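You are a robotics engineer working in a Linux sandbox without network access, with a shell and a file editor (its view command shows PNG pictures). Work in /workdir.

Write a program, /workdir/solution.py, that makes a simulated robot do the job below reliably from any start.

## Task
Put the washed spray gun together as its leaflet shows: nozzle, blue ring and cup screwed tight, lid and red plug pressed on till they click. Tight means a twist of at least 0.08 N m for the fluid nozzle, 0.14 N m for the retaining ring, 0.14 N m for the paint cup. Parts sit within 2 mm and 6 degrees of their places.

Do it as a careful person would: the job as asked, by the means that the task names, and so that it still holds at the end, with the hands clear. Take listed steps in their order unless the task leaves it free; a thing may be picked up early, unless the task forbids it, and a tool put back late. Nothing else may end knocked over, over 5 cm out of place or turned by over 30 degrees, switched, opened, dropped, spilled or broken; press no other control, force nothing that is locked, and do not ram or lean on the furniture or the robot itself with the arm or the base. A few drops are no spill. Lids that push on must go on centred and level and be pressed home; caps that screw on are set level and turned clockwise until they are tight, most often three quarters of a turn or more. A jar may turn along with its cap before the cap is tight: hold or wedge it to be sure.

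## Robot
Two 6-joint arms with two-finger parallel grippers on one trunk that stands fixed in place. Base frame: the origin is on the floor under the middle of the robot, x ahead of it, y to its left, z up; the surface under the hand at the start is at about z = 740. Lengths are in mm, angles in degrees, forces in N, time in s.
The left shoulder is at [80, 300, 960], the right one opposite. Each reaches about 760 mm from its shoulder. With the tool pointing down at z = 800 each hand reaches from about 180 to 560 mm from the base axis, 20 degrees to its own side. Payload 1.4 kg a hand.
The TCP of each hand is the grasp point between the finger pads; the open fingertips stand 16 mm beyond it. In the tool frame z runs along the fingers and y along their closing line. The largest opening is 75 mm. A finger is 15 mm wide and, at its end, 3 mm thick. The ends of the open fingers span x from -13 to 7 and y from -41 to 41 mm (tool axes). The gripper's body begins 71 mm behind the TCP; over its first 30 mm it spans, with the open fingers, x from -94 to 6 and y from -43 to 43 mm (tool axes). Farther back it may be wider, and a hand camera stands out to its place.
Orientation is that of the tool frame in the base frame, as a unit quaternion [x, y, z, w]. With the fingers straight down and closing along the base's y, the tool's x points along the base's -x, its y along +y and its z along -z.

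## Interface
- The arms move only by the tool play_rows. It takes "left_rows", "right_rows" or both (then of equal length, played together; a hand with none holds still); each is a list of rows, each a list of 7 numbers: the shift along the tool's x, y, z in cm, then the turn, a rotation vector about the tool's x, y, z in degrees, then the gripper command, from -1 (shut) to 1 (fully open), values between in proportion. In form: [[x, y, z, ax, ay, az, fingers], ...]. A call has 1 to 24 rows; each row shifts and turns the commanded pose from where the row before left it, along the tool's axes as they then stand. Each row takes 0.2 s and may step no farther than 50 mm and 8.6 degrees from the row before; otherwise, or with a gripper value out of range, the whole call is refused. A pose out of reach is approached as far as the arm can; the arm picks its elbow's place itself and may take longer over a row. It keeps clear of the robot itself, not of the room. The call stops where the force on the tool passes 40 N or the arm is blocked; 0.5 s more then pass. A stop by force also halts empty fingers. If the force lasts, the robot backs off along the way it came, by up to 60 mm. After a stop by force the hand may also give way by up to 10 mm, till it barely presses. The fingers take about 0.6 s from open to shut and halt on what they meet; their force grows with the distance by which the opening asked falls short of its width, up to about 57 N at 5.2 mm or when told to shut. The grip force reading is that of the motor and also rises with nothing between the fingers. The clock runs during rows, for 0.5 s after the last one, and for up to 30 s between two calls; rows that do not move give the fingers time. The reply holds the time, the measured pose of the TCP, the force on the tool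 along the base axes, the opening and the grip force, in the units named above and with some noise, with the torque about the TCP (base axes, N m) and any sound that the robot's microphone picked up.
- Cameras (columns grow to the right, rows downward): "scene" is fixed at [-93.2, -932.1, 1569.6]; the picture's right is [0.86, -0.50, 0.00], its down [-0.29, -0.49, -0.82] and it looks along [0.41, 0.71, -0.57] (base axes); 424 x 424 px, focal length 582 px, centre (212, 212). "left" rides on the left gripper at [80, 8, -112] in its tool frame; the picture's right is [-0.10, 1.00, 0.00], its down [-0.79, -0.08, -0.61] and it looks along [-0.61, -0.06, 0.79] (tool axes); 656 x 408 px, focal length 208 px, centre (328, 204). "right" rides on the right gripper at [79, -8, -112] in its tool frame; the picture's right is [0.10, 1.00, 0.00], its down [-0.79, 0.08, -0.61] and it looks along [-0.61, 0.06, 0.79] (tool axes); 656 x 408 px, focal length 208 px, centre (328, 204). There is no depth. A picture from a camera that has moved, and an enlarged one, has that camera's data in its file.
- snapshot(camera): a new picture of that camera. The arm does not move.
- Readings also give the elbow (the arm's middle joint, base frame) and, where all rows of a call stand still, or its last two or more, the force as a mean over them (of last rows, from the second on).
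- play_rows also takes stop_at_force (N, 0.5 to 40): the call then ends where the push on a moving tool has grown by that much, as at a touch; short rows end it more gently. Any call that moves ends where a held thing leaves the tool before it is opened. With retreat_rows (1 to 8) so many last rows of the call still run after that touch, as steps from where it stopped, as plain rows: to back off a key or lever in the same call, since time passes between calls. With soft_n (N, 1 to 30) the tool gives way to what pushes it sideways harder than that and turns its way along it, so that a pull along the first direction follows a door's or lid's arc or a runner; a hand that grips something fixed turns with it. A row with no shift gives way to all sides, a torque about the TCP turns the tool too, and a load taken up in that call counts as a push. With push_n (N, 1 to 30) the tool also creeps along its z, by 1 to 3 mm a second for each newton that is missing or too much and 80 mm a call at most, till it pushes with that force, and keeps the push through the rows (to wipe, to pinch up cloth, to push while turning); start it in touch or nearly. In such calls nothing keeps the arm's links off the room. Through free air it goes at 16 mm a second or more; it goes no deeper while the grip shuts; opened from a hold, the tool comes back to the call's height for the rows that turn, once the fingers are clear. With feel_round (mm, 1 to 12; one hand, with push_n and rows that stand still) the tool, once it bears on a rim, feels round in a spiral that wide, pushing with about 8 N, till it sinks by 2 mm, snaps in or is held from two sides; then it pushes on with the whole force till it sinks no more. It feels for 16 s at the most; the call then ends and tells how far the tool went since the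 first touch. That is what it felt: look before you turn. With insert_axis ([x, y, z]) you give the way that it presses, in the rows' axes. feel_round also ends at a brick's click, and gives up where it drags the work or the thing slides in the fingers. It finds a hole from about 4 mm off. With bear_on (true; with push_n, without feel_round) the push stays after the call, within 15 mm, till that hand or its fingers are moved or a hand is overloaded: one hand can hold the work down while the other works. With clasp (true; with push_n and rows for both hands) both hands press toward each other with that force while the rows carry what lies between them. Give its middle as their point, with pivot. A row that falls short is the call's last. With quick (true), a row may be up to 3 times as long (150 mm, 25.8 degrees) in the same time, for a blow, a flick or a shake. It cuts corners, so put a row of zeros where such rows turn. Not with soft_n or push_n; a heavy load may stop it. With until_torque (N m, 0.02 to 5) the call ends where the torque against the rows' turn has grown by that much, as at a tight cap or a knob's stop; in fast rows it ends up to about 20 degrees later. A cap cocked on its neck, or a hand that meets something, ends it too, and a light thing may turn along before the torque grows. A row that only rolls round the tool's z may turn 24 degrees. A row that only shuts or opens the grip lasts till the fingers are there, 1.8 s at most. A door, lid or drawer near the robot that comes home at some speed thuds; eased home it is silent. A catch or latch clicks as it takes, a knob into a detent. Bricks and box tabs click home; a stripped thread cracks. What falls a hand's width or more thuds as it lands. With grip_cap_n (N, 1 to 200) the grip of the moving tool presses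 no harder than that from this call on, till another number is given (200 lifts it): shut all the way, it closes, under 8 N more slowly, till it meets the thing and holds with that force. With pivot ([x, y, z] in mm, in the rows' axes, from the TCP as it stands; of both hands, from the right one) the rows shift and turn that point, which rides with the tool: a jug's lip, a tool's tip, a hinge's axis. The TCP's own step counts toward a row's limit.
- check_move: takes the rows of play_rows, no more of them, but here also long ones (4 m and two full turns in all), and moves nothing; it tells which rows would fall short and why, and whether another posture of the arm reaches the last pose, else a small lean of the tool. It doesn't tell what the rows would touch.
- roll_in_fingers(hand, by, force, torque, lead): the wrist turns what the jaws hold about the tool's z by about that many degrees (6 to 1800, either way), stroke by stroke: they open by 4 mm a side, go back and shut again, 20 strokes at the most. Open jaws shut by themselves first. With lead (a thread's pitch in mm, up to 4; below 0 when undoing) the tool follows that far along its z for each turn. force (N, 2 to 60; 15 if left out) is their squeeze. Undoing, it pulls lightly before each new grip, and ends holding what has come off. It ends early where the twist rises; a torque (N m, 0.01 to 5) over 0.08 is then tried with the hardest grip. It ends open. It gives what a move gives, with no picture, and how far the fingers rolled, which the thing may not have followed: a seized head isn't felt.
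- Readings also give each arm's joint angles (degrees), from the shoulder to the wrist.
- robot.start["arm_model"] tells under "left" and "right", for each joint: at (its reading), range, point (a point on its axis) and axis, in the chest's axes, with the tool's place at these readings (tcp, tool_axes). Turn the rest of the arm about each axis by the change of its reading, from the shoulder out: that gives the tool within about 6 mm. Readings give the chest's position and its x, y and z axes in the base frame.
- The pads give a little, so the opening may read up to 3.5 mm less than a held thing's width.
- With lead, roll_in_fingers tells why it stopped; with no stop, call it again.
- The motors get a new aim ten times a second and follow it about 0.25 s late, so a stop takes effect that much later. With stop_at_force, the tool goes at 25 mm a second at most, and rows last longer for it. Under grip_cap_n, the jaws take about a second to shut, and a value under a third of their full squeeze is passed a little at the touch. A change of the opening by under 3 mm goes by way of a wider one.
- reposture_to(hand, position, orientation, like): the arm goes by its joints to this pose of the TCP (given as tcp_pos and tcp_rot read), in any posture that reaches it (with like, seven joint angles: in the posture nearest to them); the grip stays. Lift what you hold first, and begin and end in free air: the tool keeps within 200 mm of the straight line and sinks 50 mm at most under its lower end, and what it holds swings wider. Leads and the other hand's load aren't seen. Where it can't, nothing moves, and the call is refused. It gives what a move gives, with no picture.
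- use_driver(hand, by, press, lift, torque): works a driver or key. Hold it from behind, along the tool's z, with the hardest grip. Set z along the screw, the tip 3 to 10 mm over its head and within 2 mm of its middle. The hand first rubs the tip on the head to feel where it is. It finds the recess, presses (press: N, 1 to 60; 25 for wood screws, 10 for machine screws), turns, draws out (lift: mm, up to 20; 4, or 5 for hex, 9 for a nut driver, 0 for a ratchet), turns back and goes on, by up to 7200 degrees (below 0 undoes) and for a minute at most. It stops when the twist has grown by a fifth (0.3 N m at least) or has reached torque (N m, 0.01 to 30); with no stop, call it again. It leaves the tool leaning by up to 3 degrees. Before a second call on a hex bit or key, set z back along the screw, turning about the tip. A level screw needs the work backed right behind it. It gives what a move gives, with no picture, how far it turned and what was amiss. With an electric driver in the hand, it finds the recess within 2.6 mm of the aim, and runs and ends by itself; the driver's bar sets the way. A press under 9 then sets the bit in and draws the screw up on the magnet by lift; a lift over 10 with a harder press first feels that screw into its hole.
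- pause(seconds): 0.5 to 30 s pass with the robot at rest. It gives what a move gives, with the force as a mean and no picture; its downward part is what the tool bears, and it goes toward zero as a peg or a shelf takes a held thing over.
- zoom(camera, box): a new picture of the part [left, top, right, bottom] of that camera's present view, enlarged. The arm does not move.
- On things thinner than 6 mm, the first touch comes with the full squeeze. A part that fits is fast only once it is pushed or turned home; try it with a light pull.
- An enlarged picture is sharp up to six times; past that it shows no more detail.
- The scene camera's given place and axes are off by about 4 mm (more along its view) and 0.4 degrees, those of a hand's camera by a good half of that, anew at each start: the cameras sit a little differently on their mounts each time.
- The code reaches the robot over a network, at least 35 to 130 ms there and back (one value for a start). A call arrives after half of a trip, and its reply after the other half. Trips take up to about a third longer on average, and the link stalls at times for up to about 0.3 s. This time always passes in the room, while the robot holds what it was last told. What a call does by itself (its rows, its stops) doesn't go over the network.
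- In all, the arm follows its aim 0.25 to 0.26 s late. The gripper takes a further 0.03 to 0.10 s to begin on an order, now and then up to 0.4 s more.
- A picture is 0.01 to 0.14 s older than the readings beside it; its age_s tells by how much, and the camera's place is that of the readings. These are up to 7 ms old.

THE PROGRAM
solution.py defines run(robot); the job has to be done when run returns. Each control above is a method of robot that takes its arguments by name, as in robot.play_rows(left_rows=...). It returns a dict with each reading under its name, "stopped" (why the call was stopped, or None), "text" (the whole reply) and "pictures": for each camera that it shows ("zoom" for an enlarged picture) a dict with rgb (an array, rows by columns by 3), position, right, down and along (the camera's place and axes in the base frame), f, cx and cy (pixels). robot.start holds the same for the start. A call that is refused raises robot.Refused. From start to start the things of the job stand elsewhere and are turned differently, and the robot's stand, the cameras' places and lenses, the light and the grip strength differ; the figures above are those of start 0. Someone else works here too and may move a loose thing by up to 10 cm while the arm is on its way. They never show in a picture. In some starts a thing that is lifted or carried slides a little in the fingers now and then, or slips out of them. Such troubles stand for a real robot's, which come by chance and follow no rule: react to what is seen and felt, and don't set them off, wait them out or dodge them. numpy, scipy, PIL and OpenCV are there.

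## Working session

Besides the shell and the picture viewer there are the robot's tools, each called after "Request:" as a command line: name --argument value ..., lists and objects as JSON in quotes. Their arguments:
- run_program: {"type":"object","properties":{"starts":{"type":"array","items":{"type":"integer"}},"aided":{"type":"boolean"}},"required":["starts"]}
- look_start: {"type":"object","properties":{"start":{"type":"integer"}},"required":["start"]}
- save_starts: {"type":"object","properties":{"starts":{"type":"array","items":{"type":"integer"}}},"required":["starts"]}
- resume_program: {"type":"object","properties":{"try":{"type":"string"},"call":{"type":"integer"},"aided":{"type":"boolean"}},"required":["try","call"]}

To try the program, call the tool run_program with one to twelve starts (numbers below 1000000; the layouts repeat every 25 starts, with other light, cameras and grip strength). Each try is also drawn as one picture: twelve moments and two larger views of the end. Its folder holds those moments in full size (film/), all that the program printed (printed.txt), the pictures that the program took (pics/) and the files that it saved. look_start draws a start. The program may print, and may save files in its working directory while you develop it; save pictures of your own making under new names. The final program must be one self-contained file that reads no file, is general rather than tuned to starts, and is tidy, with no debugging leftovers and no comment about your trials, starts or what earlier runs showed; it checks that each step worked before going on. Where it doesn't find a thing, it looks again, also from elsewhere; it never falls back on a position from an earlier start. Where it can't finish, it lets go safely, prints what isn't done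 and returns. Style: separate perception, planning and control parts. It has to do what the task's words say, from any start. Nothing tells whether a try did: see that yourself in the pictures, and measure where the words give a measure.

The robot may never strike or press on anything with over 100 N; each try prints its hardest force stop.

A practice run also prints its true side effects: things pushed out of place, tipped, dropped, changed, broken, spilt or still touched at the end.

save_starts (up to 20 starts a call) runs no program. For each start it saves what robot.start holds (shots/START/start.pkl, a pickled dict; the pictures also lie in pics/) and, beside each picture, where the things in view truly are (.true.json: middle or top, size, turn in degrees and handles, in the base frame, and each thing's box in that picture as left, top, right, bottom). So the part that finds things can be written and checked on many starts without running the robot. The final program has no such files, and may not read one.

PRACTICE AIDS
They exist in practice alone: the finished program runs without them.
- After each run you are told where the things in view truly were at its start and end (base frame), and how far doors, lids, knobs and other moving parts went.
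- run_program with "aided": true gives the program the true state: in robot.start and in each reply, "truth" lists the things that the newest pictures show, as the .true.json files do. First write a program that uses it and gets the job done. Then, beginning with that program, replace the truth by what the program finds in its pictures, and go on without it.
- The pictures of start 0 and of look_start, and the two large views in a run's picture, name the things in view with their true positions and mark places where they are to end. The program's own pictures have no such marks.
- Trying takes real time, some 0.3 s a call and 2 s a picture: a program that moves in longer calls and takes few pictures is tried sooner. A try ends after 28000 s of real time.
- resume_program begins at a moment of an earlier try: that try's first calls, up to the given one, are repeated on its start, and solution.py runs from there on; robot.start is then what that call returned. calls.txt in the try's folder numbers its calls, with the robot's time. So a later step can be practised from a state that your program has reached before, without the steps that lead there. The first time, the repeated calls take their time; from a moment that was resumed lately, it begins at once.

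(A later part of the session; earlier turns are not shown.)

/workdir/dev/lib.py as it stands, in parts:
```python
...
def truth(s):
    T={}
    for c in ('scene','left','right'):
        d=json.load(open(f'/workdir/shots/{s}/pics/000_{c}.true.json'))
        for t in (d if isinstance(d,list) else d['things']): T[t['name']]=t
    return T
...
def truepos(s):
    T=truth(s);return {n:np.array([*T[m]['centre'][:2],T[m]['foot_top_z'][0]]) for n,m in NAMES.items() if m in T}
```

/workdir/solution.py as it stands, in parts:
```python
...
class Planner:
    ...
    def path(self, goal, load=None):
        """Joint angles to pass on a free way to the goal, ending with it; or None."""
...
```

```bash
cd /workdir && cat dev/lib.py dev/prof.py dev/feas.py dev/prep.py dev/prep2.py dev/shots.py dev/calls.py dev/track.py; ls runs cache; ls runs/023*; cat runs/023*/printed.txt | tail -60
```

```text
import glob,pickle,json,os,sys,time
_ns=globals()
for _f in sorted(glob.glob('/workdir/src/*.py')): exec(compile(open(_f).read(),_f,'exec'),_ns)
from PIL import Image
np.set_printoptions(precision=2,suppress=True,linewidth=200)
sys.path.insert(0,'/workdir/dev')
from mont import mont
def lastrun(): return sorted(glob.glob('/workdir/runs/*'))[-1]
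def rundir(n):
    n=str(n).split('_');return glob.glob(f'/workdir/runs/{int(n[0]):03d}_'+(f'start{n[1]}' if len(n)>1 else '*'))[0]
def truth(s):
    T={}
    for c in ('scene','left','right'):
        d=json.load(open(f'/workdir/shots/{s}/pics/000_{c}.true.json'))
        for t in (d if isinstance(d,list) else d['things']): T[t['name']]=t
    return T
def loadrun(n,imgs=True):
    run=rundir(n);D=pickle.load(open(run+'/log.pkl','rb'));fs=[f for f in sorted(glob.glob(run+'/pics/*.png'),key=lambda f:int(os.path.basename(f).split('_')[0])) if not os.path.basename(f).startswith('000_')]
    fs=fs[len(fs)-len(D['views']):];V=[]
    for d,f in zip(D['views'],fs):
        v=View(np.array(Image.open(f).convert('RGB')) if imgs else None,d['f'],d['centre'],d['hand'],d['q'],d['slack'],d['opening'],Pose(*d['tool']),Pose(*d['camera']));v.file=f;v.call=d['call'];V.append(v)
    return D,V
def draw(v,bodies,others=(),col=(255,0,255),up=1,crop=None):
    im=cv2.resize(v.rgb,None,fx=up,fy=up,interpolation=cv2.INTER_CUBIC)
    for b in bodies:
        _,px,_=seen_outline(v,b,.7,[o for o in list(others)+list(bodies) if o is not b])
        for p in (px+.5)*up-.5: cv2.circle(im,tuple(np.round(p*16).astype(int).tolist()),16,col,-1,cv2.LINE_AA,4)
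    if crop:
        c,d=v.project(bodies[0].middle);r=crop*v.f/d*up;c=c*up
        im=cv2.warpAffine(im,np.array([[1,0,r-c[0]],[0,1,r-c[1]]]),(int(2*r),int(2*r)))
    return im
NAMES={'gasket':'head gasket','baffle':'air baffle','nozzle':'fluid nozzle','air cap':'air cap','ring':'retaining ring','filter':'stick filter','cup':'paint cup','strainer':'paint strainer','lid':'cup lid','plug':'vent plug'}
def survey(s,level=True):
    D,V=loadrun(f'24_{s}');C=pickle.load(open(f'/workdir/cache/cal{s}.pkl','rb'))
    for v,c in zip(V,C['views']): v.tool,v.camera=Pose(*c[:2]),Pose(*c[2:])
    if level:
        T=pickle.load(open(f'/workdir/cache/tab{s}.pkl','rb'));st=C['stand']=Pose(*T['stand']);C['table']=T['table'];C['X']=st.out(C['X']);C['P']={}
        for h in HANDS: C['P'][h]=p=Palette.__new__(Palette);vars(p).update(T['P'][h])
        for v in V: v.tool,v.camera=st@v.tool,st@v.camera
    return V,C
def truepos(s):
    T=truth(s);return {n:np.array([*T[m]['centre'][:2],T[m]['foot_top_z'][0]]) for n,m in NAMES.items() if m in T}
import sys;sys.path.insert(0,'/workdir/dev')
from lib import *
RV={}
def getv(r,c):
    if r not in RV: RV[r]={v.call:v for v in loadrun(r)[1]}
    return RV[r][c]
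def prof(v,shape,guess,span=6,zr=None,yaws=(0,),W=420,sp=[2,2,2,1,1,5]):
    b,_=search(v,[Body(shape,upright(guess,y)) for y in yaws],span);f=refine([v],b,sp);b=f.body
    zr=zr or (shape.bottom-8,shape.top+8);h=(zr[1]-zr[0]);k=h/W
    side=unit(np.cross(b.middle-v.camera.p,UP));x,z=np.meshgrid((np.arange(W)-W/2)*k,zr[1]-np.arange(W)*k)
    P=b.pose.p+x[...,None]*side+z[...,None]*b.axis;im=cv2.remap(v.rgb,v.project(P)[0].astype(np.float32),None,cv2.INTER_CUBIC)
    im=np.uint8(np.clip(255*(im/255.)**.7,0,255))
    pts,_,_=seen_outline(v,b,k*7);n=np.cross(side,b.axis);r=pts-v.camera.p;q=v.camera.p+r*(((b.pose.p-v.camera.p)@n)/(r@n))[:,None]-b.pose.p
    for a in q: cv2.circle(im,(int((a@side/k+W/2)*16),int((zr[1]-a@b.axis)/k*16)),14,(255,0,255),-1,cv2.LINE_AA,4)
    for zz in range(int(zr[0])//5*5,int(zr[1])+1,5):
        y=int((zr[1]-zz)/k);cv2.line(im,(0,y),(8,y),(255,255,0));cv2.putText(im,str(zz),(10,y+4),0,.35,(255,255,0))
    for xx in range(-50,51,5): cv2.line(im,(int(xx/k+W/2),W-8),(int(xx/k+W/2),W),(255,255,0))
    print(b.pose.p,round(f.support,2),round(bearing(b.pose.R[:,0])));return im
if __name__=='__main__':
    S={n:p.shape for n,p in PARTS.items()};H=np.array([473.5,-59.5,921]);I=np.array([474.7,-144.8,868.5])
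    ims=[prof(getv(18,217),S['air cap'],(569,129,740),yaws=(-80,)),prof(getv(18,205),S['air cap'],(569,129,740),yaws=(-80,)),prof(getv(18,244),S['ring'],(605,232,740)),
     prof(getv(20,400),S['cup'],I+UP*22,10),prof(getv(20,408),S['cup'],I+UP*3),prof(getv(19,370),S['filter'],I+UP*5,10),prof(getv(19,373),INLET,I,zr=(-48,8)),prof(getv(19,374),INLET,I,zr=(-48,8)),
     prof(getv(23,564),S['plug'],I+UP*95),prof(getv(18,226),S['nozzle'],H-8*UP,yaws=range(0,60,5)),prof(getv(19,351),S['ring'],H-25*UP,zr=(-40,55)),prof(getv(18,269),S['ring'],H-11*UP,zr=(-40,30))]
    mont(ims,4,420,lab=False)
import sys;sys.path.insert(0,'/workdir/dev')
from lib import *
AL=pickle.load(open('/workdir/cache/align.pkl','rb'))
PARTS['lid'].seat=66.3;PARTS['plug'].seat=82.4
for s in map(int,sys.argv[1:]):
    C=pickle.load(open(f'/workdir/cache/cal{s}.pkl','rb'));TB=pickle.load(open(f'/workdir/cache/tab{s}.pkl','rb'));T=truepos(s);TT=truth(s);al=Pose(*AL[s])
    class R: start=pickle.load(open(rundir(f'24_{s}')+'/mark_surveyed.pkl','rb'))['start']
    J=Job(R);b=J.bench;b.table=TB['table']
    for h,a in J.arms.items(): a.model.params=C['params'][h];a.model.stand=Pose(*TB['stand'])
    b.places={'head':Body(HEAD,al@upright([475,-60,921])),'inlet':Body(INLET,al@upright([475,-145,868.5]))}
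    for n in PARTS: b.parts[n]=Body(PARTS[n].shape,al@upright(T[n],TT[NAMES[n]]['yaw']+30*(n=='nozzle')))
    b.fixtures=[Obstacle(Pose(p,r),h) for p,r,h in pickle.load(open(f'/workdir/cache/obs{s}.pkl','rb'))]
    for o in b.fixtures:
        for n,h in (('gasket',8),('filter',22),('plug',12)):
            if Room([o]).distance(b.parts[n].pose.p[None])[0]<0: o.half=np.r_[o.half[:2],h/2];o.pose.p[2]=b.table+h/2
    line='';t=time.time()
    for n,part in PARTS.items():
        g=Planner(J.arms[part.hand],b.obstacles([n])).grasps(part,b.parts[n],J.seat(part),bearing(b.gun.R[:,0]) if n=='air cap' else None)
        line+=' %s '%n[:4]+('%d:%d/%d/%d[%d]'%(len(g),g[0].take,g[0].lean,g[0].put,np.ptp(g[0].span)) if g else 'NONE')
        b.parts[n]=Body(part.shape,upright(J.seat(part)))
    print(s,line,round(time.time()-t),flush=True)
import sys;sys.path.insert(0,'/workdir/dev')
from lib import *
for s in map(int,sys.argv[1:]):
    D,V=loadrun(f'24_{s}');st=pickle.load(open(rundir(f'24_{s}')+'/mark_surveyed.pkl','rb'))['start']
    M={h:ArmModel(st,h) for h in HANDS};t=time.time()
    S=match_tracks(V);t1=time.time();X,r=calibrate(M,V,S)
    print(s,len(S),len(X),np.percentile(r,[50,90]),round(t1-t),round(time.time()-t1),np.bincount(S[:,0].astype(int),minlength=24),flush=True)
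    pickle.dump(dict(S=S,X=X,r=r,params={h:m.params for h,m in M.items()},views=[(v.tool.p,v.tool.R,v.camera.p,v.camera.R) for v in V]),open(f'/workdir/cache/cal{s}.pkl','wb'))
import sys;sys.path.insert(0,'/workdir/dev')
from lib import *
for s in map(int,sys.argv[1:]):
    V,C=survey(s,False);t=time.time()
    P={h:Palette([v for v in V if v.hand==h],740) for h in HANDS}
    pl=fit_table(V,P,740.);st,z=levelling(pl,np.array([450,0.]))
    print(s,np.degrees(pl[1:]),round(z,1),*[np.r_[p.zero,p.table[:2]] for p in P.values()],round(time.time()-t),flush=True)
    pickle.dump(dict(stand=(st.p,st.R),table=z,P={h:vars(p) for h,p in P.items()}),open(f'/workdir/cache/tab{s}.pkl','wb'))
import sys,glob;sys.path.insert(0,'/workdir/dev')
from lib import rundir
from mont import mont
fs=sorted(glob.glob(rundir(sys.argv[1])+'/shot*.jpg'));a=[int(x) for x in sys.argv[2:]]+[None]*4
fs=fs[a[0]:a[1]];mont(fs,a[2] or 4,a[3] or 400,lab=False);print(len(fs))
import sys;sys.path.insert(0,'/workdir/dev')
from lib import *
run=rundir(sys.argv[1]);D=pickle.load(open(run+'/log.pkl','rb'));a,b=int(sys.argv[2]),int(sys.argv[3]);base=int(sys.argv[4]) if len(sys.argv)>4 else 0
for i in range(a-base,b-base+1):
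    n,k,r=D['log'][i-1]
    h='left' if 'left_rows' in k else 'right' if 'right_rows' in k else None
    if not h: print(i+base,n);continue
    print(i+base,h,len(k[h+'_rows']),{x:y for x,y in k.items() if 'rows' not in x},r[h+'_tcp_pos'],r[h+'_joint angles'],r[h+'_force'],r[h+'_wrist_torque'],r[h+'_opening'],[l for l in r['text'].split('\n') if l.split(':')[0] not in r and 'allow a turn' not in l])
import sys;sys.path.insert(0,'/workdir/dev')
from lib import *
D=pickle.load(open(rundir(sys.argv[1])+'/log.pkl','rb'));last=None
for i,(n,k,r) in enumerate(D['log']):
    s=[(t['centre'],t['yaw'],t['tilt']) for w in sys.argv[2:] for t in r.get('truth') or [] if w in t['name']]
    if s!=last and s: print(i+1,*['%s %d t%d |'%(np.array(c,int),y,t) for c,y,t in s])
    last=s
cache:
align.pkl
cal0.pkl
cal1.pkl
cal10.pkl
cal11.pkl
cal2.pkl
cal3.pkl
cal4.pkl
cal5.pkl
cal6.pkl
cal7.pkl
cal8.pkl
cal9.pkl
obs0.pkl
obs1.pkl
obs10.pkl
obs11.pkl
obs2.pkl
obs3.pkl
obs4.pkl
obs5.pkl
obs6.pkl
obs7.pkl
obs8.pkl
obs9.pkl
tab0.pkl
tab1.pkl
tab10.pkl
tab11.pkl
tab2.pkl
tab3.pkl
tab4.pkl
tab5.pkl
tab6.pkl
tab7.pkl
tab8.pkl
tab9.pkl

runs:
002_start0
003_start1
004_start1
005_start1
006_start1
007_start1
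008_start1
009_start1
010_start1
011_start1
012_start1
013_start1
014_start1
015_start1
016_start1
017_start1
018_start1
019_start1
020_start1
021_start1
022_start1
023_start1
024_start0
024_start1
024_start10
024_start11
024_start2
024_start3
024_start4
024_start5
024_start6
024_start7
024_start8
024_start9
calls.txt
film
film.png
log.pkl
mark_lid_done.pkl
mark_plug.pkl
mark_plug_done.pkl
mark_plug_on.pkl
pics
printed.txt
shot000.jpg
shot001.jpg
shot002.jpg
shot003.jpg
shot004.jpg
shot005.jpg
shot006.jpg
shot007.jpg
shot008.jpg
shot009.jpg
shot010.jpg
shot011.jpg
solution.py
released [-0.21 -0.91  1.48] 8.21176261807221e-18 0.8213754892349243 ([475.0, -145.0, 946.0], -68.0, 0, [935.0, 957.0])
== mark lid_done call 545
plug Grasp(take=np.float64(7.628149668580709), lean=30, put=np.float64(20.518183243496324), span=(np.float64(-49.481816756503676), np.float64(90.51818324349632))) seen [ 620.81 -225.73  745.8 ] -3.6500375035481935e-21 0.86 237
None [-0.26 -0.53 -0.42]
 low [ 620.37 -225.59  746.39] 0.86 236
 settle [ 0.   -0.21  0.12]
 opening 12.8 10.6 [-2.5  0.2  1.6]
 lift None None 12.8
([621.0, -225.0, 803.0], -90.0, 0, [794.0, 812.0])
  place right [-0.25 -0.17  0.43] 0.8 661
  place left [-2.02  0.86  1.21] 0.78 757
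  part [-0.13  0.35 94.86] moved [-0.37  0.19 -0.63] tilt [1.08 0.89] 0.72 216
  place right [ 0.08 -0.9   0.56] 0.8 654
  place left [-2.02  1.04  1.24] 0.76 757
  part [-0.56  0.53 92.19] moved [-1.07  0.65  0.14] tilt [ 0.39 -0.92] 0.73 216
== mark plug call 571
([475.0, -145.0, 970.0], -78.0, 1, [961.0, 979.0])
   down 90.2 [ 0.43  0.04 90.7 ] [1.  1.2 1.5] 12.8 None
   down 88.2 [-0.32 -0.15 88.61] [2.  0.6 0.9] 12.8 None
   down 86.2 [ 0.01  0.22 86.08] [3.9 1.9 1.3] 12.8 None
   down 84.2 [-0.42  0.69 84.78] [ 2.3 -0.6  1.6] 12.8 None
   >> 576 heard: snap
   down 82.2 [-0.13  0.84 82.38] [0.2 0.3 0.6] 12.8 None
   down 80.2 [ 0.13  0.42 81.97] [1.5 2.3 6.7] 12.8 None
   down 80 [ 0.23  0.4  82.08] [-0.2  0.4  3.8] 12.8 None
([475.0, -145.0, 960.0], -78.0, 1, [951.0, 969.0])
  place right [ 0.15 -0.84  0.07] 0.79 589
  place left [-1.8   1.21  1.23] 0.77 686
  part [-0.12 -0.15 82.4 ] moved [-0.35 -0.55  0.32] tilt [-0.46  0.54] 0.73 215
== mark plug_on call 580
1 [ 0.35 -0.05 82.33] [2.1 0.4 5.6] 12.8 ([475.0, -145.0, 960.0], -79.0, 1, [951.0, 969.0]) None
2 [ 0.98  0.18 81.52] [-2.3 -0.4  8.2] 12.8 ([475.0, -145.0, 960.0], -80.0, 0, [951.0, 969.0]) None
3 [ 0.87  0.41 81.2 ] [-1.2 -1.2 11.7] 12.8 ([475.0, -145.0, 960.0], -80.0, 0, [951.0, 969.0]) None
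4 [ 0.81  0.35 80.59] [-1.1 -0.8 13.3] 12.8 ([475.0, -145.0, 960.0], -80.0, 0, [951.0, 969.0]) None
5 [ 0.77  0.54 79.76] [-3.9 -2.7 16.5] 12.8 ([475.0, -145.0, 960.0], -80.0, 0, [951.0, 969.0]) None
6 [ 0.84  0.52 79.36] [-5.5 -1.9 17.8] 12.8 ([475.0, -145.0, 960.0], -80.0, 0, [951.0, 969.0]) None
7 [ 1.    0.48 78.85] [-7.2 -2.8 20.5] 12.8 ([475.0, -145.0, 960.0], -81.0, 0, [951.0, 969.0]) None
8 [ 0.94  0.47 77.25] [-7.2 -3.3 22.1] 12.8 ([475.0, -145.0, 960.0], -81.0, 0, [951.0, 969.0]) None
9 [ 1.1   0.63 75.75] [-8.5 -3.3 23.3] 12.8 ([475.0, -145.0, 960.0], -81.0, 0, [951.0, 969.0]) None
  place right [-0.26 -0.77 -5.68] 0.68 590
  place left [-1.43  1.6   1.13] 0.77 675
  part [ 0.03  0.95 77.37] moved [-1.06  0.33  1.61] tilt [-2.59 -0.64] 0.32 116
released [-1.65  1.15 -0.43] 2.804500186089222e-19 0.9045416116714478 ([475.0, -145.0, 960.0], -82.0, 0, [951.0, 969.0])
== mark plug_done call 594
```

View /workdir/start0/pics/000_scene.png

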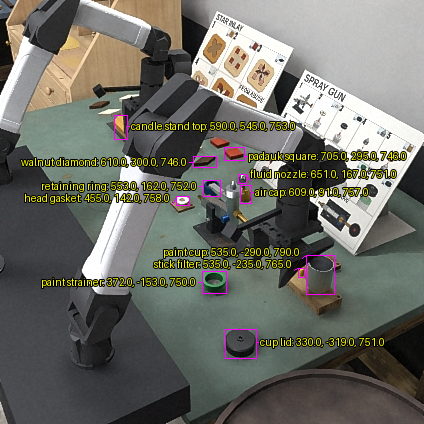

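```bash
cd /workdir && python3 - <<'E'
import sys;sys.path.insert(0,'dev')
from lib import *
for s in range(12):
    T=truepos(s);print(s,' '.join('%s(%d,%d,%d)'%(n[:4],*p) for n,p in T.items()))
T=truth(1)
for n,t in T.items(): print(n,{k:v for k,v in t.items() if k not in('name','box')})
E
cat dev/mont.py; cat runs/023*/solution.py | tail -42
```

```text
0 gask(455,142,756) baff(368,195,740) nozz(651,167,740) air (609,91,740) ring(553,162,740) filt(535,-235,751) cup(535,-290,748) stra(372,-153,740) lid(330,-319,740) plug(620,-225,746)
1 gask(455,142,756) baff(381,163,740) nozz(511,225,740) air (569,129,740) ring(605,232,740) filt(535,-235,751) cup(535,-290,748) stra(331,-219,740) lid(360,-335,740) plug(620,-225,746)
2 gask(455,142,756) baff(342,75,740) nozz(523,252,740) air (520,122,740) ring(608,123,740) filt(535,-235,751) cup(535,-290,748) stra(411,-245,740) lid(331,-303,740) plug(620,-225,746)
3 gask(455,142,756) baff(424,82,740) nozz(506,139,740) air (565,119,740) ring(714,126,740) filt(535,-235,751) cup(535,-290,748) stra(409,-179,740) lid(333,-321,740) plug(620,-225,746)
4 gask(455,142,756) baff(348,183,740) nozz(599,182,740) air (605,106,740) ring(522,114,740) filt(535,-235,751) cup(535,-290,748) stra(421,-142,740) lid(384,-254,740) plug(620,-225,746)
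5 gask(455,142,756) baff(340,205,740) nozz(535,191,740) air (631,118,740) ring(543,133,740) filt(535,-235,751) cup(535,-290,748) stra(331,-146,740) lid(421,-319,740) plug(620,-225,746)
6 gask(455,142,756) baff(402,216,740) nozz(401,138,740) air (533,145,740) ring(659,169,740) filt(535,-235,751) cup(535,-290,748) stra(419,-193,740) lid(319,-276,740) plug(620,-225,746)
7 gask(455,142,756) baff(327,80,740) nozz(638,217,740) air (571,16,740) ring(533,119,740) filt(535,-235,751) cup(535,-290,748) stra(336,-120,740) lid(334,-257,740) plug(620,-225,746)
8 gask(455,142,756) baff(534,171,740) nozz(644,211,740) air (640,114,740) ring(555,106,740) filt(535,-235,751) cup(535,-290,748) stra(446,-241,740) lid(439,-341,740) plug(620,-225,746)
9 gask(455,142,756) baff(570,238,740) nozz(631,105,740) air (399,63,740) ring(560,92,740) filt(535,-235,751) cup(535,-290,748) stra(349,-157,740) lid(374,-293,740) plug(620,-225,746)
10 gask(455,142,756) baff(515,227,740) nozz(384,234,740) air (645,102,740) ring(577,223,740) filt(535,-235,751) cup(535,-290,748) stra(406,-243,740) lid(442,-325,740) plug(620,-225,746)
11 gask(455,142,756) baff(577,155,740) nozz(437,90,740) air (529,95,740) ring(637,198,740) filt(535,-235,751) cup(535,-290,748) stra(357,-142,740) lid(322,-270,740) plug(620,-225,746)
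head gasket {'centre': [455.0, 142.0, 758.0], 'size': [33.0, 33.0, 4.0], 'yaw': -90.0, 'tilt': 0, 'foot_top_z': [756.0, 760.0]}
air baffle {'centre': [381.0, 163.0, 744.0], 'size': [33.0, 33.0, 9.0], 'yaw': -104.0, 'tilt': 0, 'foot_top_z': [740.0, 749.0]}
air cap {'centre': [569.0, 129.0, 757.0], 'size': [33.0, 33.0, 35.0], 'yaw': -80.0, 'tilt': 0, 'foot_top_z': [740.0, 775.0]}
stick filter {'centre': [535.0, -235.0, 765.0], 'size': [12.0, 12.0, 28.0], 'yaw': -90.0, 'tilt': 0, 'foot_top_z': [751.0, 779.0]}
paint strainer {'centre': [331.0, -219.0, 750.0], 'size': [50.0, 50.0, 21.0], 'yaw': -86.0, 'tilt': 0, 'foot_top_z': [740.0, 761.0]}
fluid nozzle {'centre': [511.0, 225.0, 751.0], 'size': [19.0, 22.0, 22.0], 'yaw': -83.0, 'tilt': 0, 'foot_top_z': [740.0, 762.0]}
retaining ring {'centre': [605.0, 232.0, 752.0], 'size': [44.0, 44.0, 24.0], 'yaw': -81.0, 'tilt': 0, 'foot_top_z': [740.0, 764.0]}
paint cup {'centre': [535.0, -290.0, 790.0], 'size': [50.0, 50.0, 85.0], 'yaw': -90.0, 'tilt': 0, 'foot_top_z': [748.0, 833.0]}
cup lid {'centre': [360.0, -335.0, 751.0], 'size': [57.0, 57.0, 22.0], 'yaw': -95.0, 'tilt': 0, 'foot_top_z': [740.0, 762.0]}
vent plug {'centre': [620.0, -225.0, 755.0], 'size': [14.0, 14.0, 18.0], 'yaw': -90.0, 'tilt': 0, 'foot_top_z': [746.0, 764.0]}
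holly diamond {'centre': [605.0, 370.0, 746.0], 'size': [76.0, 32.0, 13.0], 'yaw': -4.0, 'tilt': 0, 'foot_top_z': [740.0, 753.0]}
walnut diamond {'centre': [610.0, 300.0, 746.0], 'size': [76.0, 32.0, 13.0], 'yaw': 3.0, 'tilt': 0, 'foot_top_z': [740.0, 753.0]}
padauk square {'centre': [705.0, 295.0, 746.0], 'size': [41.0, 41.0, 13.0], 'yaw': -95.0, 'tilt': 0, 'foot_top_z': [740.0, 753.0]}
candle stand top {'centre': [590.0, 545.0, 753.0], 'size': [230.0, 230.0, 21.0], 'yaw': -90.0, 'tilt': 0, 'foot_top_z': [743.0, 764.0]}
import sys,glob
from PIL import Image,ImageDraw
def mont(fs,cols,w,out='/tmp/m.png',lab=True):
    ims=[Image.open(f).convert('RGB') if isinstance(f,str) else Image.fromarray(f) for f in fs]
    h=max(int(w*i.size[1]/i.size[0]) for i in ims)
    W=Image.new('RGB',(w*cols,h*((len(ims)+cols-1)//cols)))
    for i,m in enumerate(ims):
        m=m.resize((w,int(w*m.size[1]/m.size[0])),Image.LANCZOS)
        if lab: ImageDraw.Draw(m).text((2,2),fs[i].split('/')[-1][:-4] if isinstance(fs[i],str) else str(i),fill=(255,255,0))
        W.paste(m,(w*(i%cols),h*(i//cols)))
    W.save(out)
if __name__=='__main__':
    mont(sys.argv[3:],int(sys.argv[1]),int(sys.argv[2]))
        print('   down',round(h,1),A.held.pose.p-place.pose.p,A.force,A.opening,r and r[:60])
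        if r: return r
def tr(J,name):
    t=[t for t in J.arms['left'].robot.truth or [] if name in t['name']]
    return t and (t[0]['centre'],t[0]['yaw'],t[0]['tilt'],t[0]['foot_top_z'])
def heading(A): return bearing(np.cross(A.tool.R[:,1],UP))
def release(J,part,z=None,yaw=0,look=True):
    A=J.arms[part.hand];A.set_opening(part.width+10);A.load=None
    A.go_line(A.tool.shifted(UP*(part.shape.top-part.pinch+15)),40)
    J.bench.parts[part.name]=b=Body(part.shape,upright(J.seat(part),yaw));J.bench.fitted.append(part.name)
    if look:
        v=A.picture_of(b.middle,part.shape.reach+20);f=refine([v],b,[1,1,2,0,0,10],[x for x in J.around([part.name])],reach=2.5)
        print('released',f.body.pose.p-b.pose.p,bearing(f.body.pose.R[:,0]),f.support,tr(J,part.name.split()[-1]));show([v],[f.body,J.bench.places[part.place]])
def screw(J,part,grasp,z,a,b,torque,n=30,pitch=1.):
    A=J.arms[part.hand];axis=J.bench.places[part.place].pose.p;hd=grasp.put
    for k in range(n):
        start=J.holding(part,z-(1.5 if k<2 else 0),hd)
        r=A.go_round(start,axis,b-hd,pitch*(hd-b)/360,free=False,until_torque=torque)
        print(k,'turn',A.held.pose.p-axis,round(heading(A),1),A.force,A.torque[2],A.opening,tr(J,part.name),r and r[30:100])
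        if r: return
        z-=pitch*(hd-b)/360
        A.set_opening(part.width+9);start=J.holding(part,z,b);hd=a
        A.go_round(start,axis,hd-b,step=8)
        A.settle(J.holding(part,z,hd),A.load.pose.p,across=1,height=1.2)
        A.squeeze(part.squeeze)
def experiment(robot):
    J,e=restore(robot,22,'lid_pressed');L,R=J.arms['left'],J.arms['right'];grasp=e['grasp']
    part=PARTS['lid'];part.seat=66.3
    R.go_line(R.tool.shifted(UP*2),10,free=False)
    release(J,part);mark(J,'lid_done')
    J.rest(L)
    part=PARTS['plug'];part.entry=88.5;grasp=J.pick(part);show(VIEWS[-2:],[]);print(tr(J,'plug'))
    put_set(J,part,grasp,90);mark(J,'plug',grasp=grasp);print(tr(J,'plug'))
    lower(J,part,grasp,80,step=2,force=10);print(tr(J,'plug'))
    J.measure(part);show(*J.shown)
    mark(J,'plug_on',grasp=grasp)
    for k in range(1,10):
        r=R.play([R.model.motor_angles(R.model.tool(R.aim,0).shifted(-UP*2),R.aim)],rest=2)
        print(k,R.held.pose.p-J.bench.places['inlet'].pose.p,R.force,R.opening,tr(J,'plug'),r)
        if r or 'snap' in R.reply['text'] or 'click' in R.reply['text']: break
    J.measure(part);show(*J.shown)
    release(J,part);mark(J,'plug_done')
```

View /workdir/runs/023_start1/film.png

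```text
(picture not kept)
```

```bash
cd /workdir && for r in 017 018 019 020; do echo "#### $r"; sed -n '/^def experiment/,$p' runs/$r*/solution.py; done; echo; cut -c1-170 runs/019*/printed.txt | head -70
```

```text
#### 017
def experiment(robot):
    J,e=restore(robot,16,'nozzle_tight');L,R=J.arms['left'],J.arms['right'];grasp=e['grasp']
    part=PARTS['nozzle'];axis=J.bench.places['head'].pose.p
    hd=lambda:bearing(np.cross(L.tool.R[:,1],UP))
    L.set_opening(28);L.go_line(L.tool.shifted(UP*3));L.squeeze(200)
    for t in (.08,.12,.16,.2,.3,.4,.6,.8):
        r=L.go_round(L.tool,axis,-15,step=1.5,free=False,until_torque=t)
        a=(round(hd(),1),L.torque,L.opening,tr(J,'nozzle'),r and r[:100])
        L.play([],rest=4)
        print(t,*a,L.torque,L.force)
        if hd()<-75: break
#### 018
def experiment(robot):
    J,e=restore(robot,16,'nozzle_tight');L,R=J.arms['left'],J.arms['right'];grasp=e['grasp']
    part=PARTS['nozzle'];axis=J.bench.places['head'].pose.p
    print(L.go_round(L.tool,axis,-25,step=3,free=False,until_torque=.3),tr(J,'nozzle'))
    release(J,part,yaw=heading(L))
    part=PARTS['air cap'];grasp=J.pick(part);show(VIEWS[-2:],[])
    put_set(J,part,grasp,14.3);mark(J,'cap',grasp=grasp)
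    lower(J,part,grasp,part.seat-2,step=3,force=10)
    release(J,part,yaw=90);mark(J,'cap_done')
    part=PARTS['ring'];grasp=J.pick(part);show(VIEWS[-2:],[])
    put_set(J,part,grasp,27);mark(J,'ring',grasp=grasp)
    lower(J,part,grasp,part.seat,step=3,force=10)
    J.measure(part);show(*J.shown);print(tr(J,'ring'),tr(J,'cap'))
    mark(J,'ring_on',grasp=grasp)
#### 019
def experiment(robot):
    J,e=restore(robot,18,'ring');L,R=J.arms['left'],J.arms['right'];grasp=e['grasp']
    part=PARTS['ring']
    A=L;r=A.go_line(J.holding(part,-24,grasp.put),12,free=False,stop_at_force=10);print(r,A.held.pose.p,A.force)
    J.rest(R);L.squeeze(30)
    screw(J,part,grasp,-21,0,-85,.45,pitch=1.5);print(tr(J,'cap'))
    release(J,part);mark(J,'ring_done');J.rest(L)
    part=PARTS['filter'];grasp=J.pick(part);show(VIEWS[-2:],[])
    put_set(J,part,grasp,0);mark(J,'filter',grasp=grasp)
    lower(J,part,grasp,part.seat-2,step=3,force=10)
    release(J,part);mark(J,'filter_done')
#### 020
def experiment(robot):
    J,e=restore(robot,19,'filter_done');L,R=J.arms['left'],J.arms['right']
    part=PARTS['cup'];grasp=J.pick(part);show(VIEWS[-2:],[])
    put_set(J,part,grasp,17.3);mark(J,'cup',grasp=grasp)
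    lower(J,part,grasp,part.seat-2,step=3,force=10)
    J.measure(part);show(*J.shown);print(tr(J,'paint cup'))
    mark(J,'cup_on',grasp=grasp)

stopped in row 8 (left hand): the force on the tool changed by as much as was asked; the commanded pose now lies on the row's line, as far along as the tool got [474.44 -
0 turn [ -0.51  -3.91 -11.18] -84.4 [ 0.9 -0.8 15.4] 0.1 41.6 ([475.0, -62.0, 924.0], -158.0, 0, [911.0, 936.0]) None
1 turn [  0.09   0.69 -24.  ] -84.6 [-7.8  5.  -2.5] 0.03 42.9 ([474.0, -60.0, 921.0], 117.0, 3, [908.0, 935.0]) None
2 turn [  0.99   1.17 -23.72] -84.8 [-7.5  3.3  0.4] 0.06 42.9 ([475.0, -60.0, 912.0], 31.0, 0, [900.0, 924.0]) None
3 turn [  0.97  -0.09 -21.58] -84.7 [ 5.3 -3.1  4. ] 0.01 42.9 ([475.0, -60.0, 911.0], -54.0, 0, [899.0, 923.0]) None
4 turn [  1.45  -0.66 -23.17] -84.6 [-6.9  3.6 -0.1] 0.07 42.9 ([475.0, -60.0, 911.0], -139.0, 0, [899.0, 923.0]) None
5 turn [  1.38   0.42 -25.52] -85.1 [ 4.  -5.3  1. ] 0.04 42.2 ([475.0, -60.0, 911.0], 137.0, 0, [899.0, 923.0]) None
6 turn [  1.09   0.2  -27.19] -84.5 [-8.8  4.1 -2.1] 0.1 41.9 ([475.0, -60.0, 910.0], 51.0, 0, [898.0, 922.0]) None
7 turn [  1.1   -0.02 -25.46] -84.7 [ 6.4 -5.3  3.8] 0.05 42.2 ([475.0, -60.0, 910.0], -34.0, 0, [898.0, 922.0]) None
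8 turn [  1.13  -0.64 -24.58] -84.6 [-3.   1.9 -0.2] 0.07 42.9 ([475.0, -60.0, 910.0], -119.0, 0, [898.0, 922.0]) None
9 turn [  1.24   0.83 -27.55] -85.1 [-9.6  5.8 -0.2] 0.1 42.9 ([475.0, -60.0, 910.0], 156.0, 0, [898.0, 922.0]) None
10 turn [  0.95  -0.59 -24.27] -84.5 [-6.5  4.2 -0.9] 0.06 42.6 ([475.0, -60.0, 909.0], 72.0, 0, [897.0, 921.0]) None
11 turn [  0.91   1.71 -29.15] -84.5 [ 1.8 -2.3 -0.3] 0.09 42.2 ([475.0, -60.0, 909.0], -12.0, 0, [897.0, 921.0]) None
12 turn [  0.88   2.3  -28.62] -84.8 [-4.3  2.8  0.7] 0.1 41.9 ([475.0, -60.0, 909.0], -98.0, 0, [897.0, 921.0]) None
13 turn [  1.31   0.35 -26.26] -84.7 [-8.6  4.7  0. ] 0.07 42.2 ([475.0, -60.0, 908.0], 176.0, 0, [896.0, 920.0]) None
14 turn [  1.48  -3.32 -26.43] -82.9 [-7.5  3.3  0.2] 0.41 42.2 ([475.0, -60.0, 908.0], 116.0, 0, [896.0, 920.0]) None
15 turn [ -2.82   2.42 -26.17] -25.2 [-5.6  4.9 -1.8] -0.23 42.6 ([475.0, -60.0, 908.0], 118.0, 0, [896.0, 920.0]) the torque grew by the amount asked; the commanded pose
([476.0, -60.0, 930.0], -162.0, 0, [913.0, 948.0])
released [-0.1   0.67  0.97] 6.5899726920176944e-18 0.6417280435562134 ([475.0, -60.0, 908.0], 118.0, 0, [896.0, 920.0])
== mark ring_done call 351
filter Grasp(take=np.float64(-2.2079219217815647), lean=35, put=np.float64(30.518183243496324), span=(np.float64(-29.481816756503676), np.float64(90.51818324349632))) see
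None [-0.58 -0.24 -0.47]
 low [ 536.19 -235.18  751.6 ] 0.81 239
 settle [0.53 0.27 0.33]
 opening 10.9 19.2 [0.5 0.1 0.4]
 lift None None 10.9
  place right [ 0.02 -0.13 -0.29] 0.8 262
  place left [ 0.15  0.75 -0.38] 0.76 263
  part [-2.25 -1.73  3.62] moved [-1.17 -0.39 -0.02] tilt [-0.27 -0.16] 0.89 224
  place right [-0.14  0.34 -0.35] 0.8 262
  place left [0.16 0.81 0.07] 0.74 263
  part [-0.67 -1.09  2.5 ] moved [-0.59 -0.58  0.07] tilt [-0.45 -0.18] 0.87 224
== mark filter call 374
   down -0.5 [ 0.6  -0.43  0.13] [-3.8 -1.6 -0.1] 10.9 None
   down -3.5 [ 0.44 -0.47 -2.16] [-0.2 -0.1  1.7] 10.9 None
   down -6.5 [ 0.74 -0.09 -5.94] [-1.7 -1.1  1.6] 10.9 None
   down -9.5 [ 0.39 -0.13 -8.94] [0.4 0.3 1.3] 10.9 None
   down -12.5 [  1.04   0.1  -10.75] [-1.1 -0.3  2.5] 10.9 None
   down -12.7 [  1.11   0.06 -10.55] [0.  0.1 3.2] 10.9 None
released [-0.19  0.21  0.49] 5.784110063342716e-19 0.7632229924201965 ([475.0, -145.0, 871.0], -57.0, 0, [857.0, 885.0])
== mark filter_done call 383
```

```bash
cd /workdir && cut -c1-170 runs/018*/printed.txt | head -90; python3 dev/calls.py 19 2 6 | cut -c1-400
```

```text
stopped in row 8 (left hand): the torque grew by the amount asked; the commanded pose is now the measured one ([475.0, -60.0, 925.0], -131.0, 0, [913.0, 936.0])
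released [-1.25  1.04  1.46] -41.50019660902283 0.7388547658920288 ([475.0, -60.0, 925.0], -131.0, 0, [913.0, 936.0])
air cap Grasp(take=np.float64(-28.56992096315299), lean=30, put=np.float64(-37.763937373168346), span=(np.float64(-81.00394072815993), np.float64(-1.0039407281599324))) s
None [-0.07  0.32 -0.85]
 low [567.63 129.25 739.29] 0.64 437
 settle [ 0.28 -0.6   0.03]
 opening 27.8 10.1 [-4.1  1.2  1.2]
 lift None None 27.8
  place left [-0.61  1.1   2.09] 0.63 424
  place right [-0.24 -1.07  1.01] 0.52 488
  part [ 0.67  0.58 21.71] moved [ 0.77 -0.32  0.2 ] tilt [ 0.29 -1.1 ] 0.48 611
  place left [-1.05  0.66  1.34] 0.68 328
  place right [-0.18 -1.25  1.07] 0.58 417
  part [0.49 0.17 7.18] moved [0.27 0.57 0.28] tilt [-0.38  1.34] 0.49 602
== mark cap call 232
   down 4.2 [ 1.84 -1.1   8.06] [ 0.7 -0.6  1.4] 27.8 None
   down 1.2 [ 1.59 -1.05  4.7 ] [-2.5  1.5 -0.3] 27.8 stopped in row 3 (left hand): the force on the tool changed 
released [-0.8   1.14  0.65] 82.45245275316145 0.541346549987793 ([475.0, -59.0, 930.0], -97.0, 1, [913.0, 948.0])
== mark cap_done call 237
ring Grasp(take=np.float64(-7.112076922854142), lean=30, put=np.float64(-41.00394072815993), span=(np.float64(-91.00394072815993), np.float64(8.996059271840068))) seen [6
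None [-0.05  0.1  -0.74]
 low [604.56 233.78 740.82] 0.82 392
 settle [0.17 0.65 0.65]
 opening 41.9 17.2 [ 1.3 -0.5  0. ]
 lift None None 41.9
  place left [0.74 0.04 0.23] 0.53 444
  place right [ 0.78 -1.01  0.52] 0.44 591
  part [ 1.24  1.33 31.15] moved [ 0.9  -0.99 -0.57] tilt [-0.31  0.38] 0.64 504
  place left [ 0.16 -1.22 -1.14] 0.63 339
  place right [ 1.09 -0.86  0.28] 0.7 325
  part [ 0.41  0.54 -0.01] moved [0.62 0.99 1.51] tilt [-0.26  0.22] 0.65 471
== mark ring call 258
   down -3.0 [ 1.22 -0.36 -1.82] [-4.4  4.1 -1.3] 41.9 None
   down -6.0 [-0.13  0.8  -7.58] [ 4.9 -3.7  1.8] 41.9 None
   down -9.0 [-0.12  0.8  -9.88] [ 3.6 -3.1  0.6] 41.9 None
   down -12.0 [ -0.28   1.19 -13.47] [-0.8  0.9 -1.2] 41.9 None
   down -15.0 [  0.5    0.46 -15.4 ] [ 6.  -4.8  1.2] 41.9 None
   down -18.0 [  0.68   0.37 -19.5 ] [ 0.7 -0.7  0.3] 41.9 None
   down -21.0 [  0.55   0.55 -20.1 ] [-2.2  2.1  3.1] 41.9 None
   down -24.0 [  0.48   0.58 -20.62] [ 2.8 -2.3  7.8] 41.9 None
   down -26 [  0.34   0.56 -21.22] [ 1.6 -1.6  9.4] 41.9 None
  place left [-1.19  1.05 -1.29] 0.59 170
Traceback (most recent call last):
  File "solution.py", line 1381, in run
    try: experiment(robot)
         ~~~~~~~~~~^^^^^^^
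  File "solution.py", line 1449, in experiment
    J.measure(part);show(*J.shown);print(tr(J,'ring'),tr(J,'cap'))
    ~~~~~~~~~^^^^^^
  File "solution.py", line 1306, in measure
    fit = refine([view], seen, [1, 1, 1, 0, 0, 0], fixed + [held], reach=1.0)
  File "solution.py", line 655, in refine
    spread = np.array(spread, float) * [1, 1, 1, 1, 1, bool(body.shape.period)] + 1e-4
                                                            ^^^^^^^^^^
AttributeError: 'NoneType' object has no attribute 'shape'

2 right 8 {} [304.9, -340.6, 1003.1] [-12.7, -24.5, 0.0, 121.3, 51.9, 84.2, -3.5] [-0.7, 1.5, -2.6] [0.02, -0.03, 0.02] 4.5 []
3 left 2 {'grip_cap_n': 30} [471.1, -66.2, 939.1] [41.8, 45.8, 0.0, 52.8, 49.4, 90.8, 2.1] [-5.3, 4.9, -1.2] [0.02, -0.02, -0.03] 41.6 []
4 left 9 {'until_torque': 0.45} [472.6, -65.1, 935.0] [38.1, 53.9, 0.0, 38.2, 63.2, 69.0, -40.6] [0.9, -0.8, 15.4] [0.19, 0.13, 0.1] 41.6 []
5 left 2 {'grip_cap_n': 200} [472.4, -64.9, 937.0] [38.0, 53.6, 0.0, 38.5, 63.1, 68.8, -40.4] [3.5, -2.9, 1.2] [0.0, 0.05, -0.01] 52.8 []
6 left 13 {} [470.4, -71.4, 926.9] [45.4, 55.7, 0.0, 36.4, 64.1, 111.0, 42.9] [-5.2, 7.0, -2.1] [-0.07, -0.02, -0.03] 52.8 []
```

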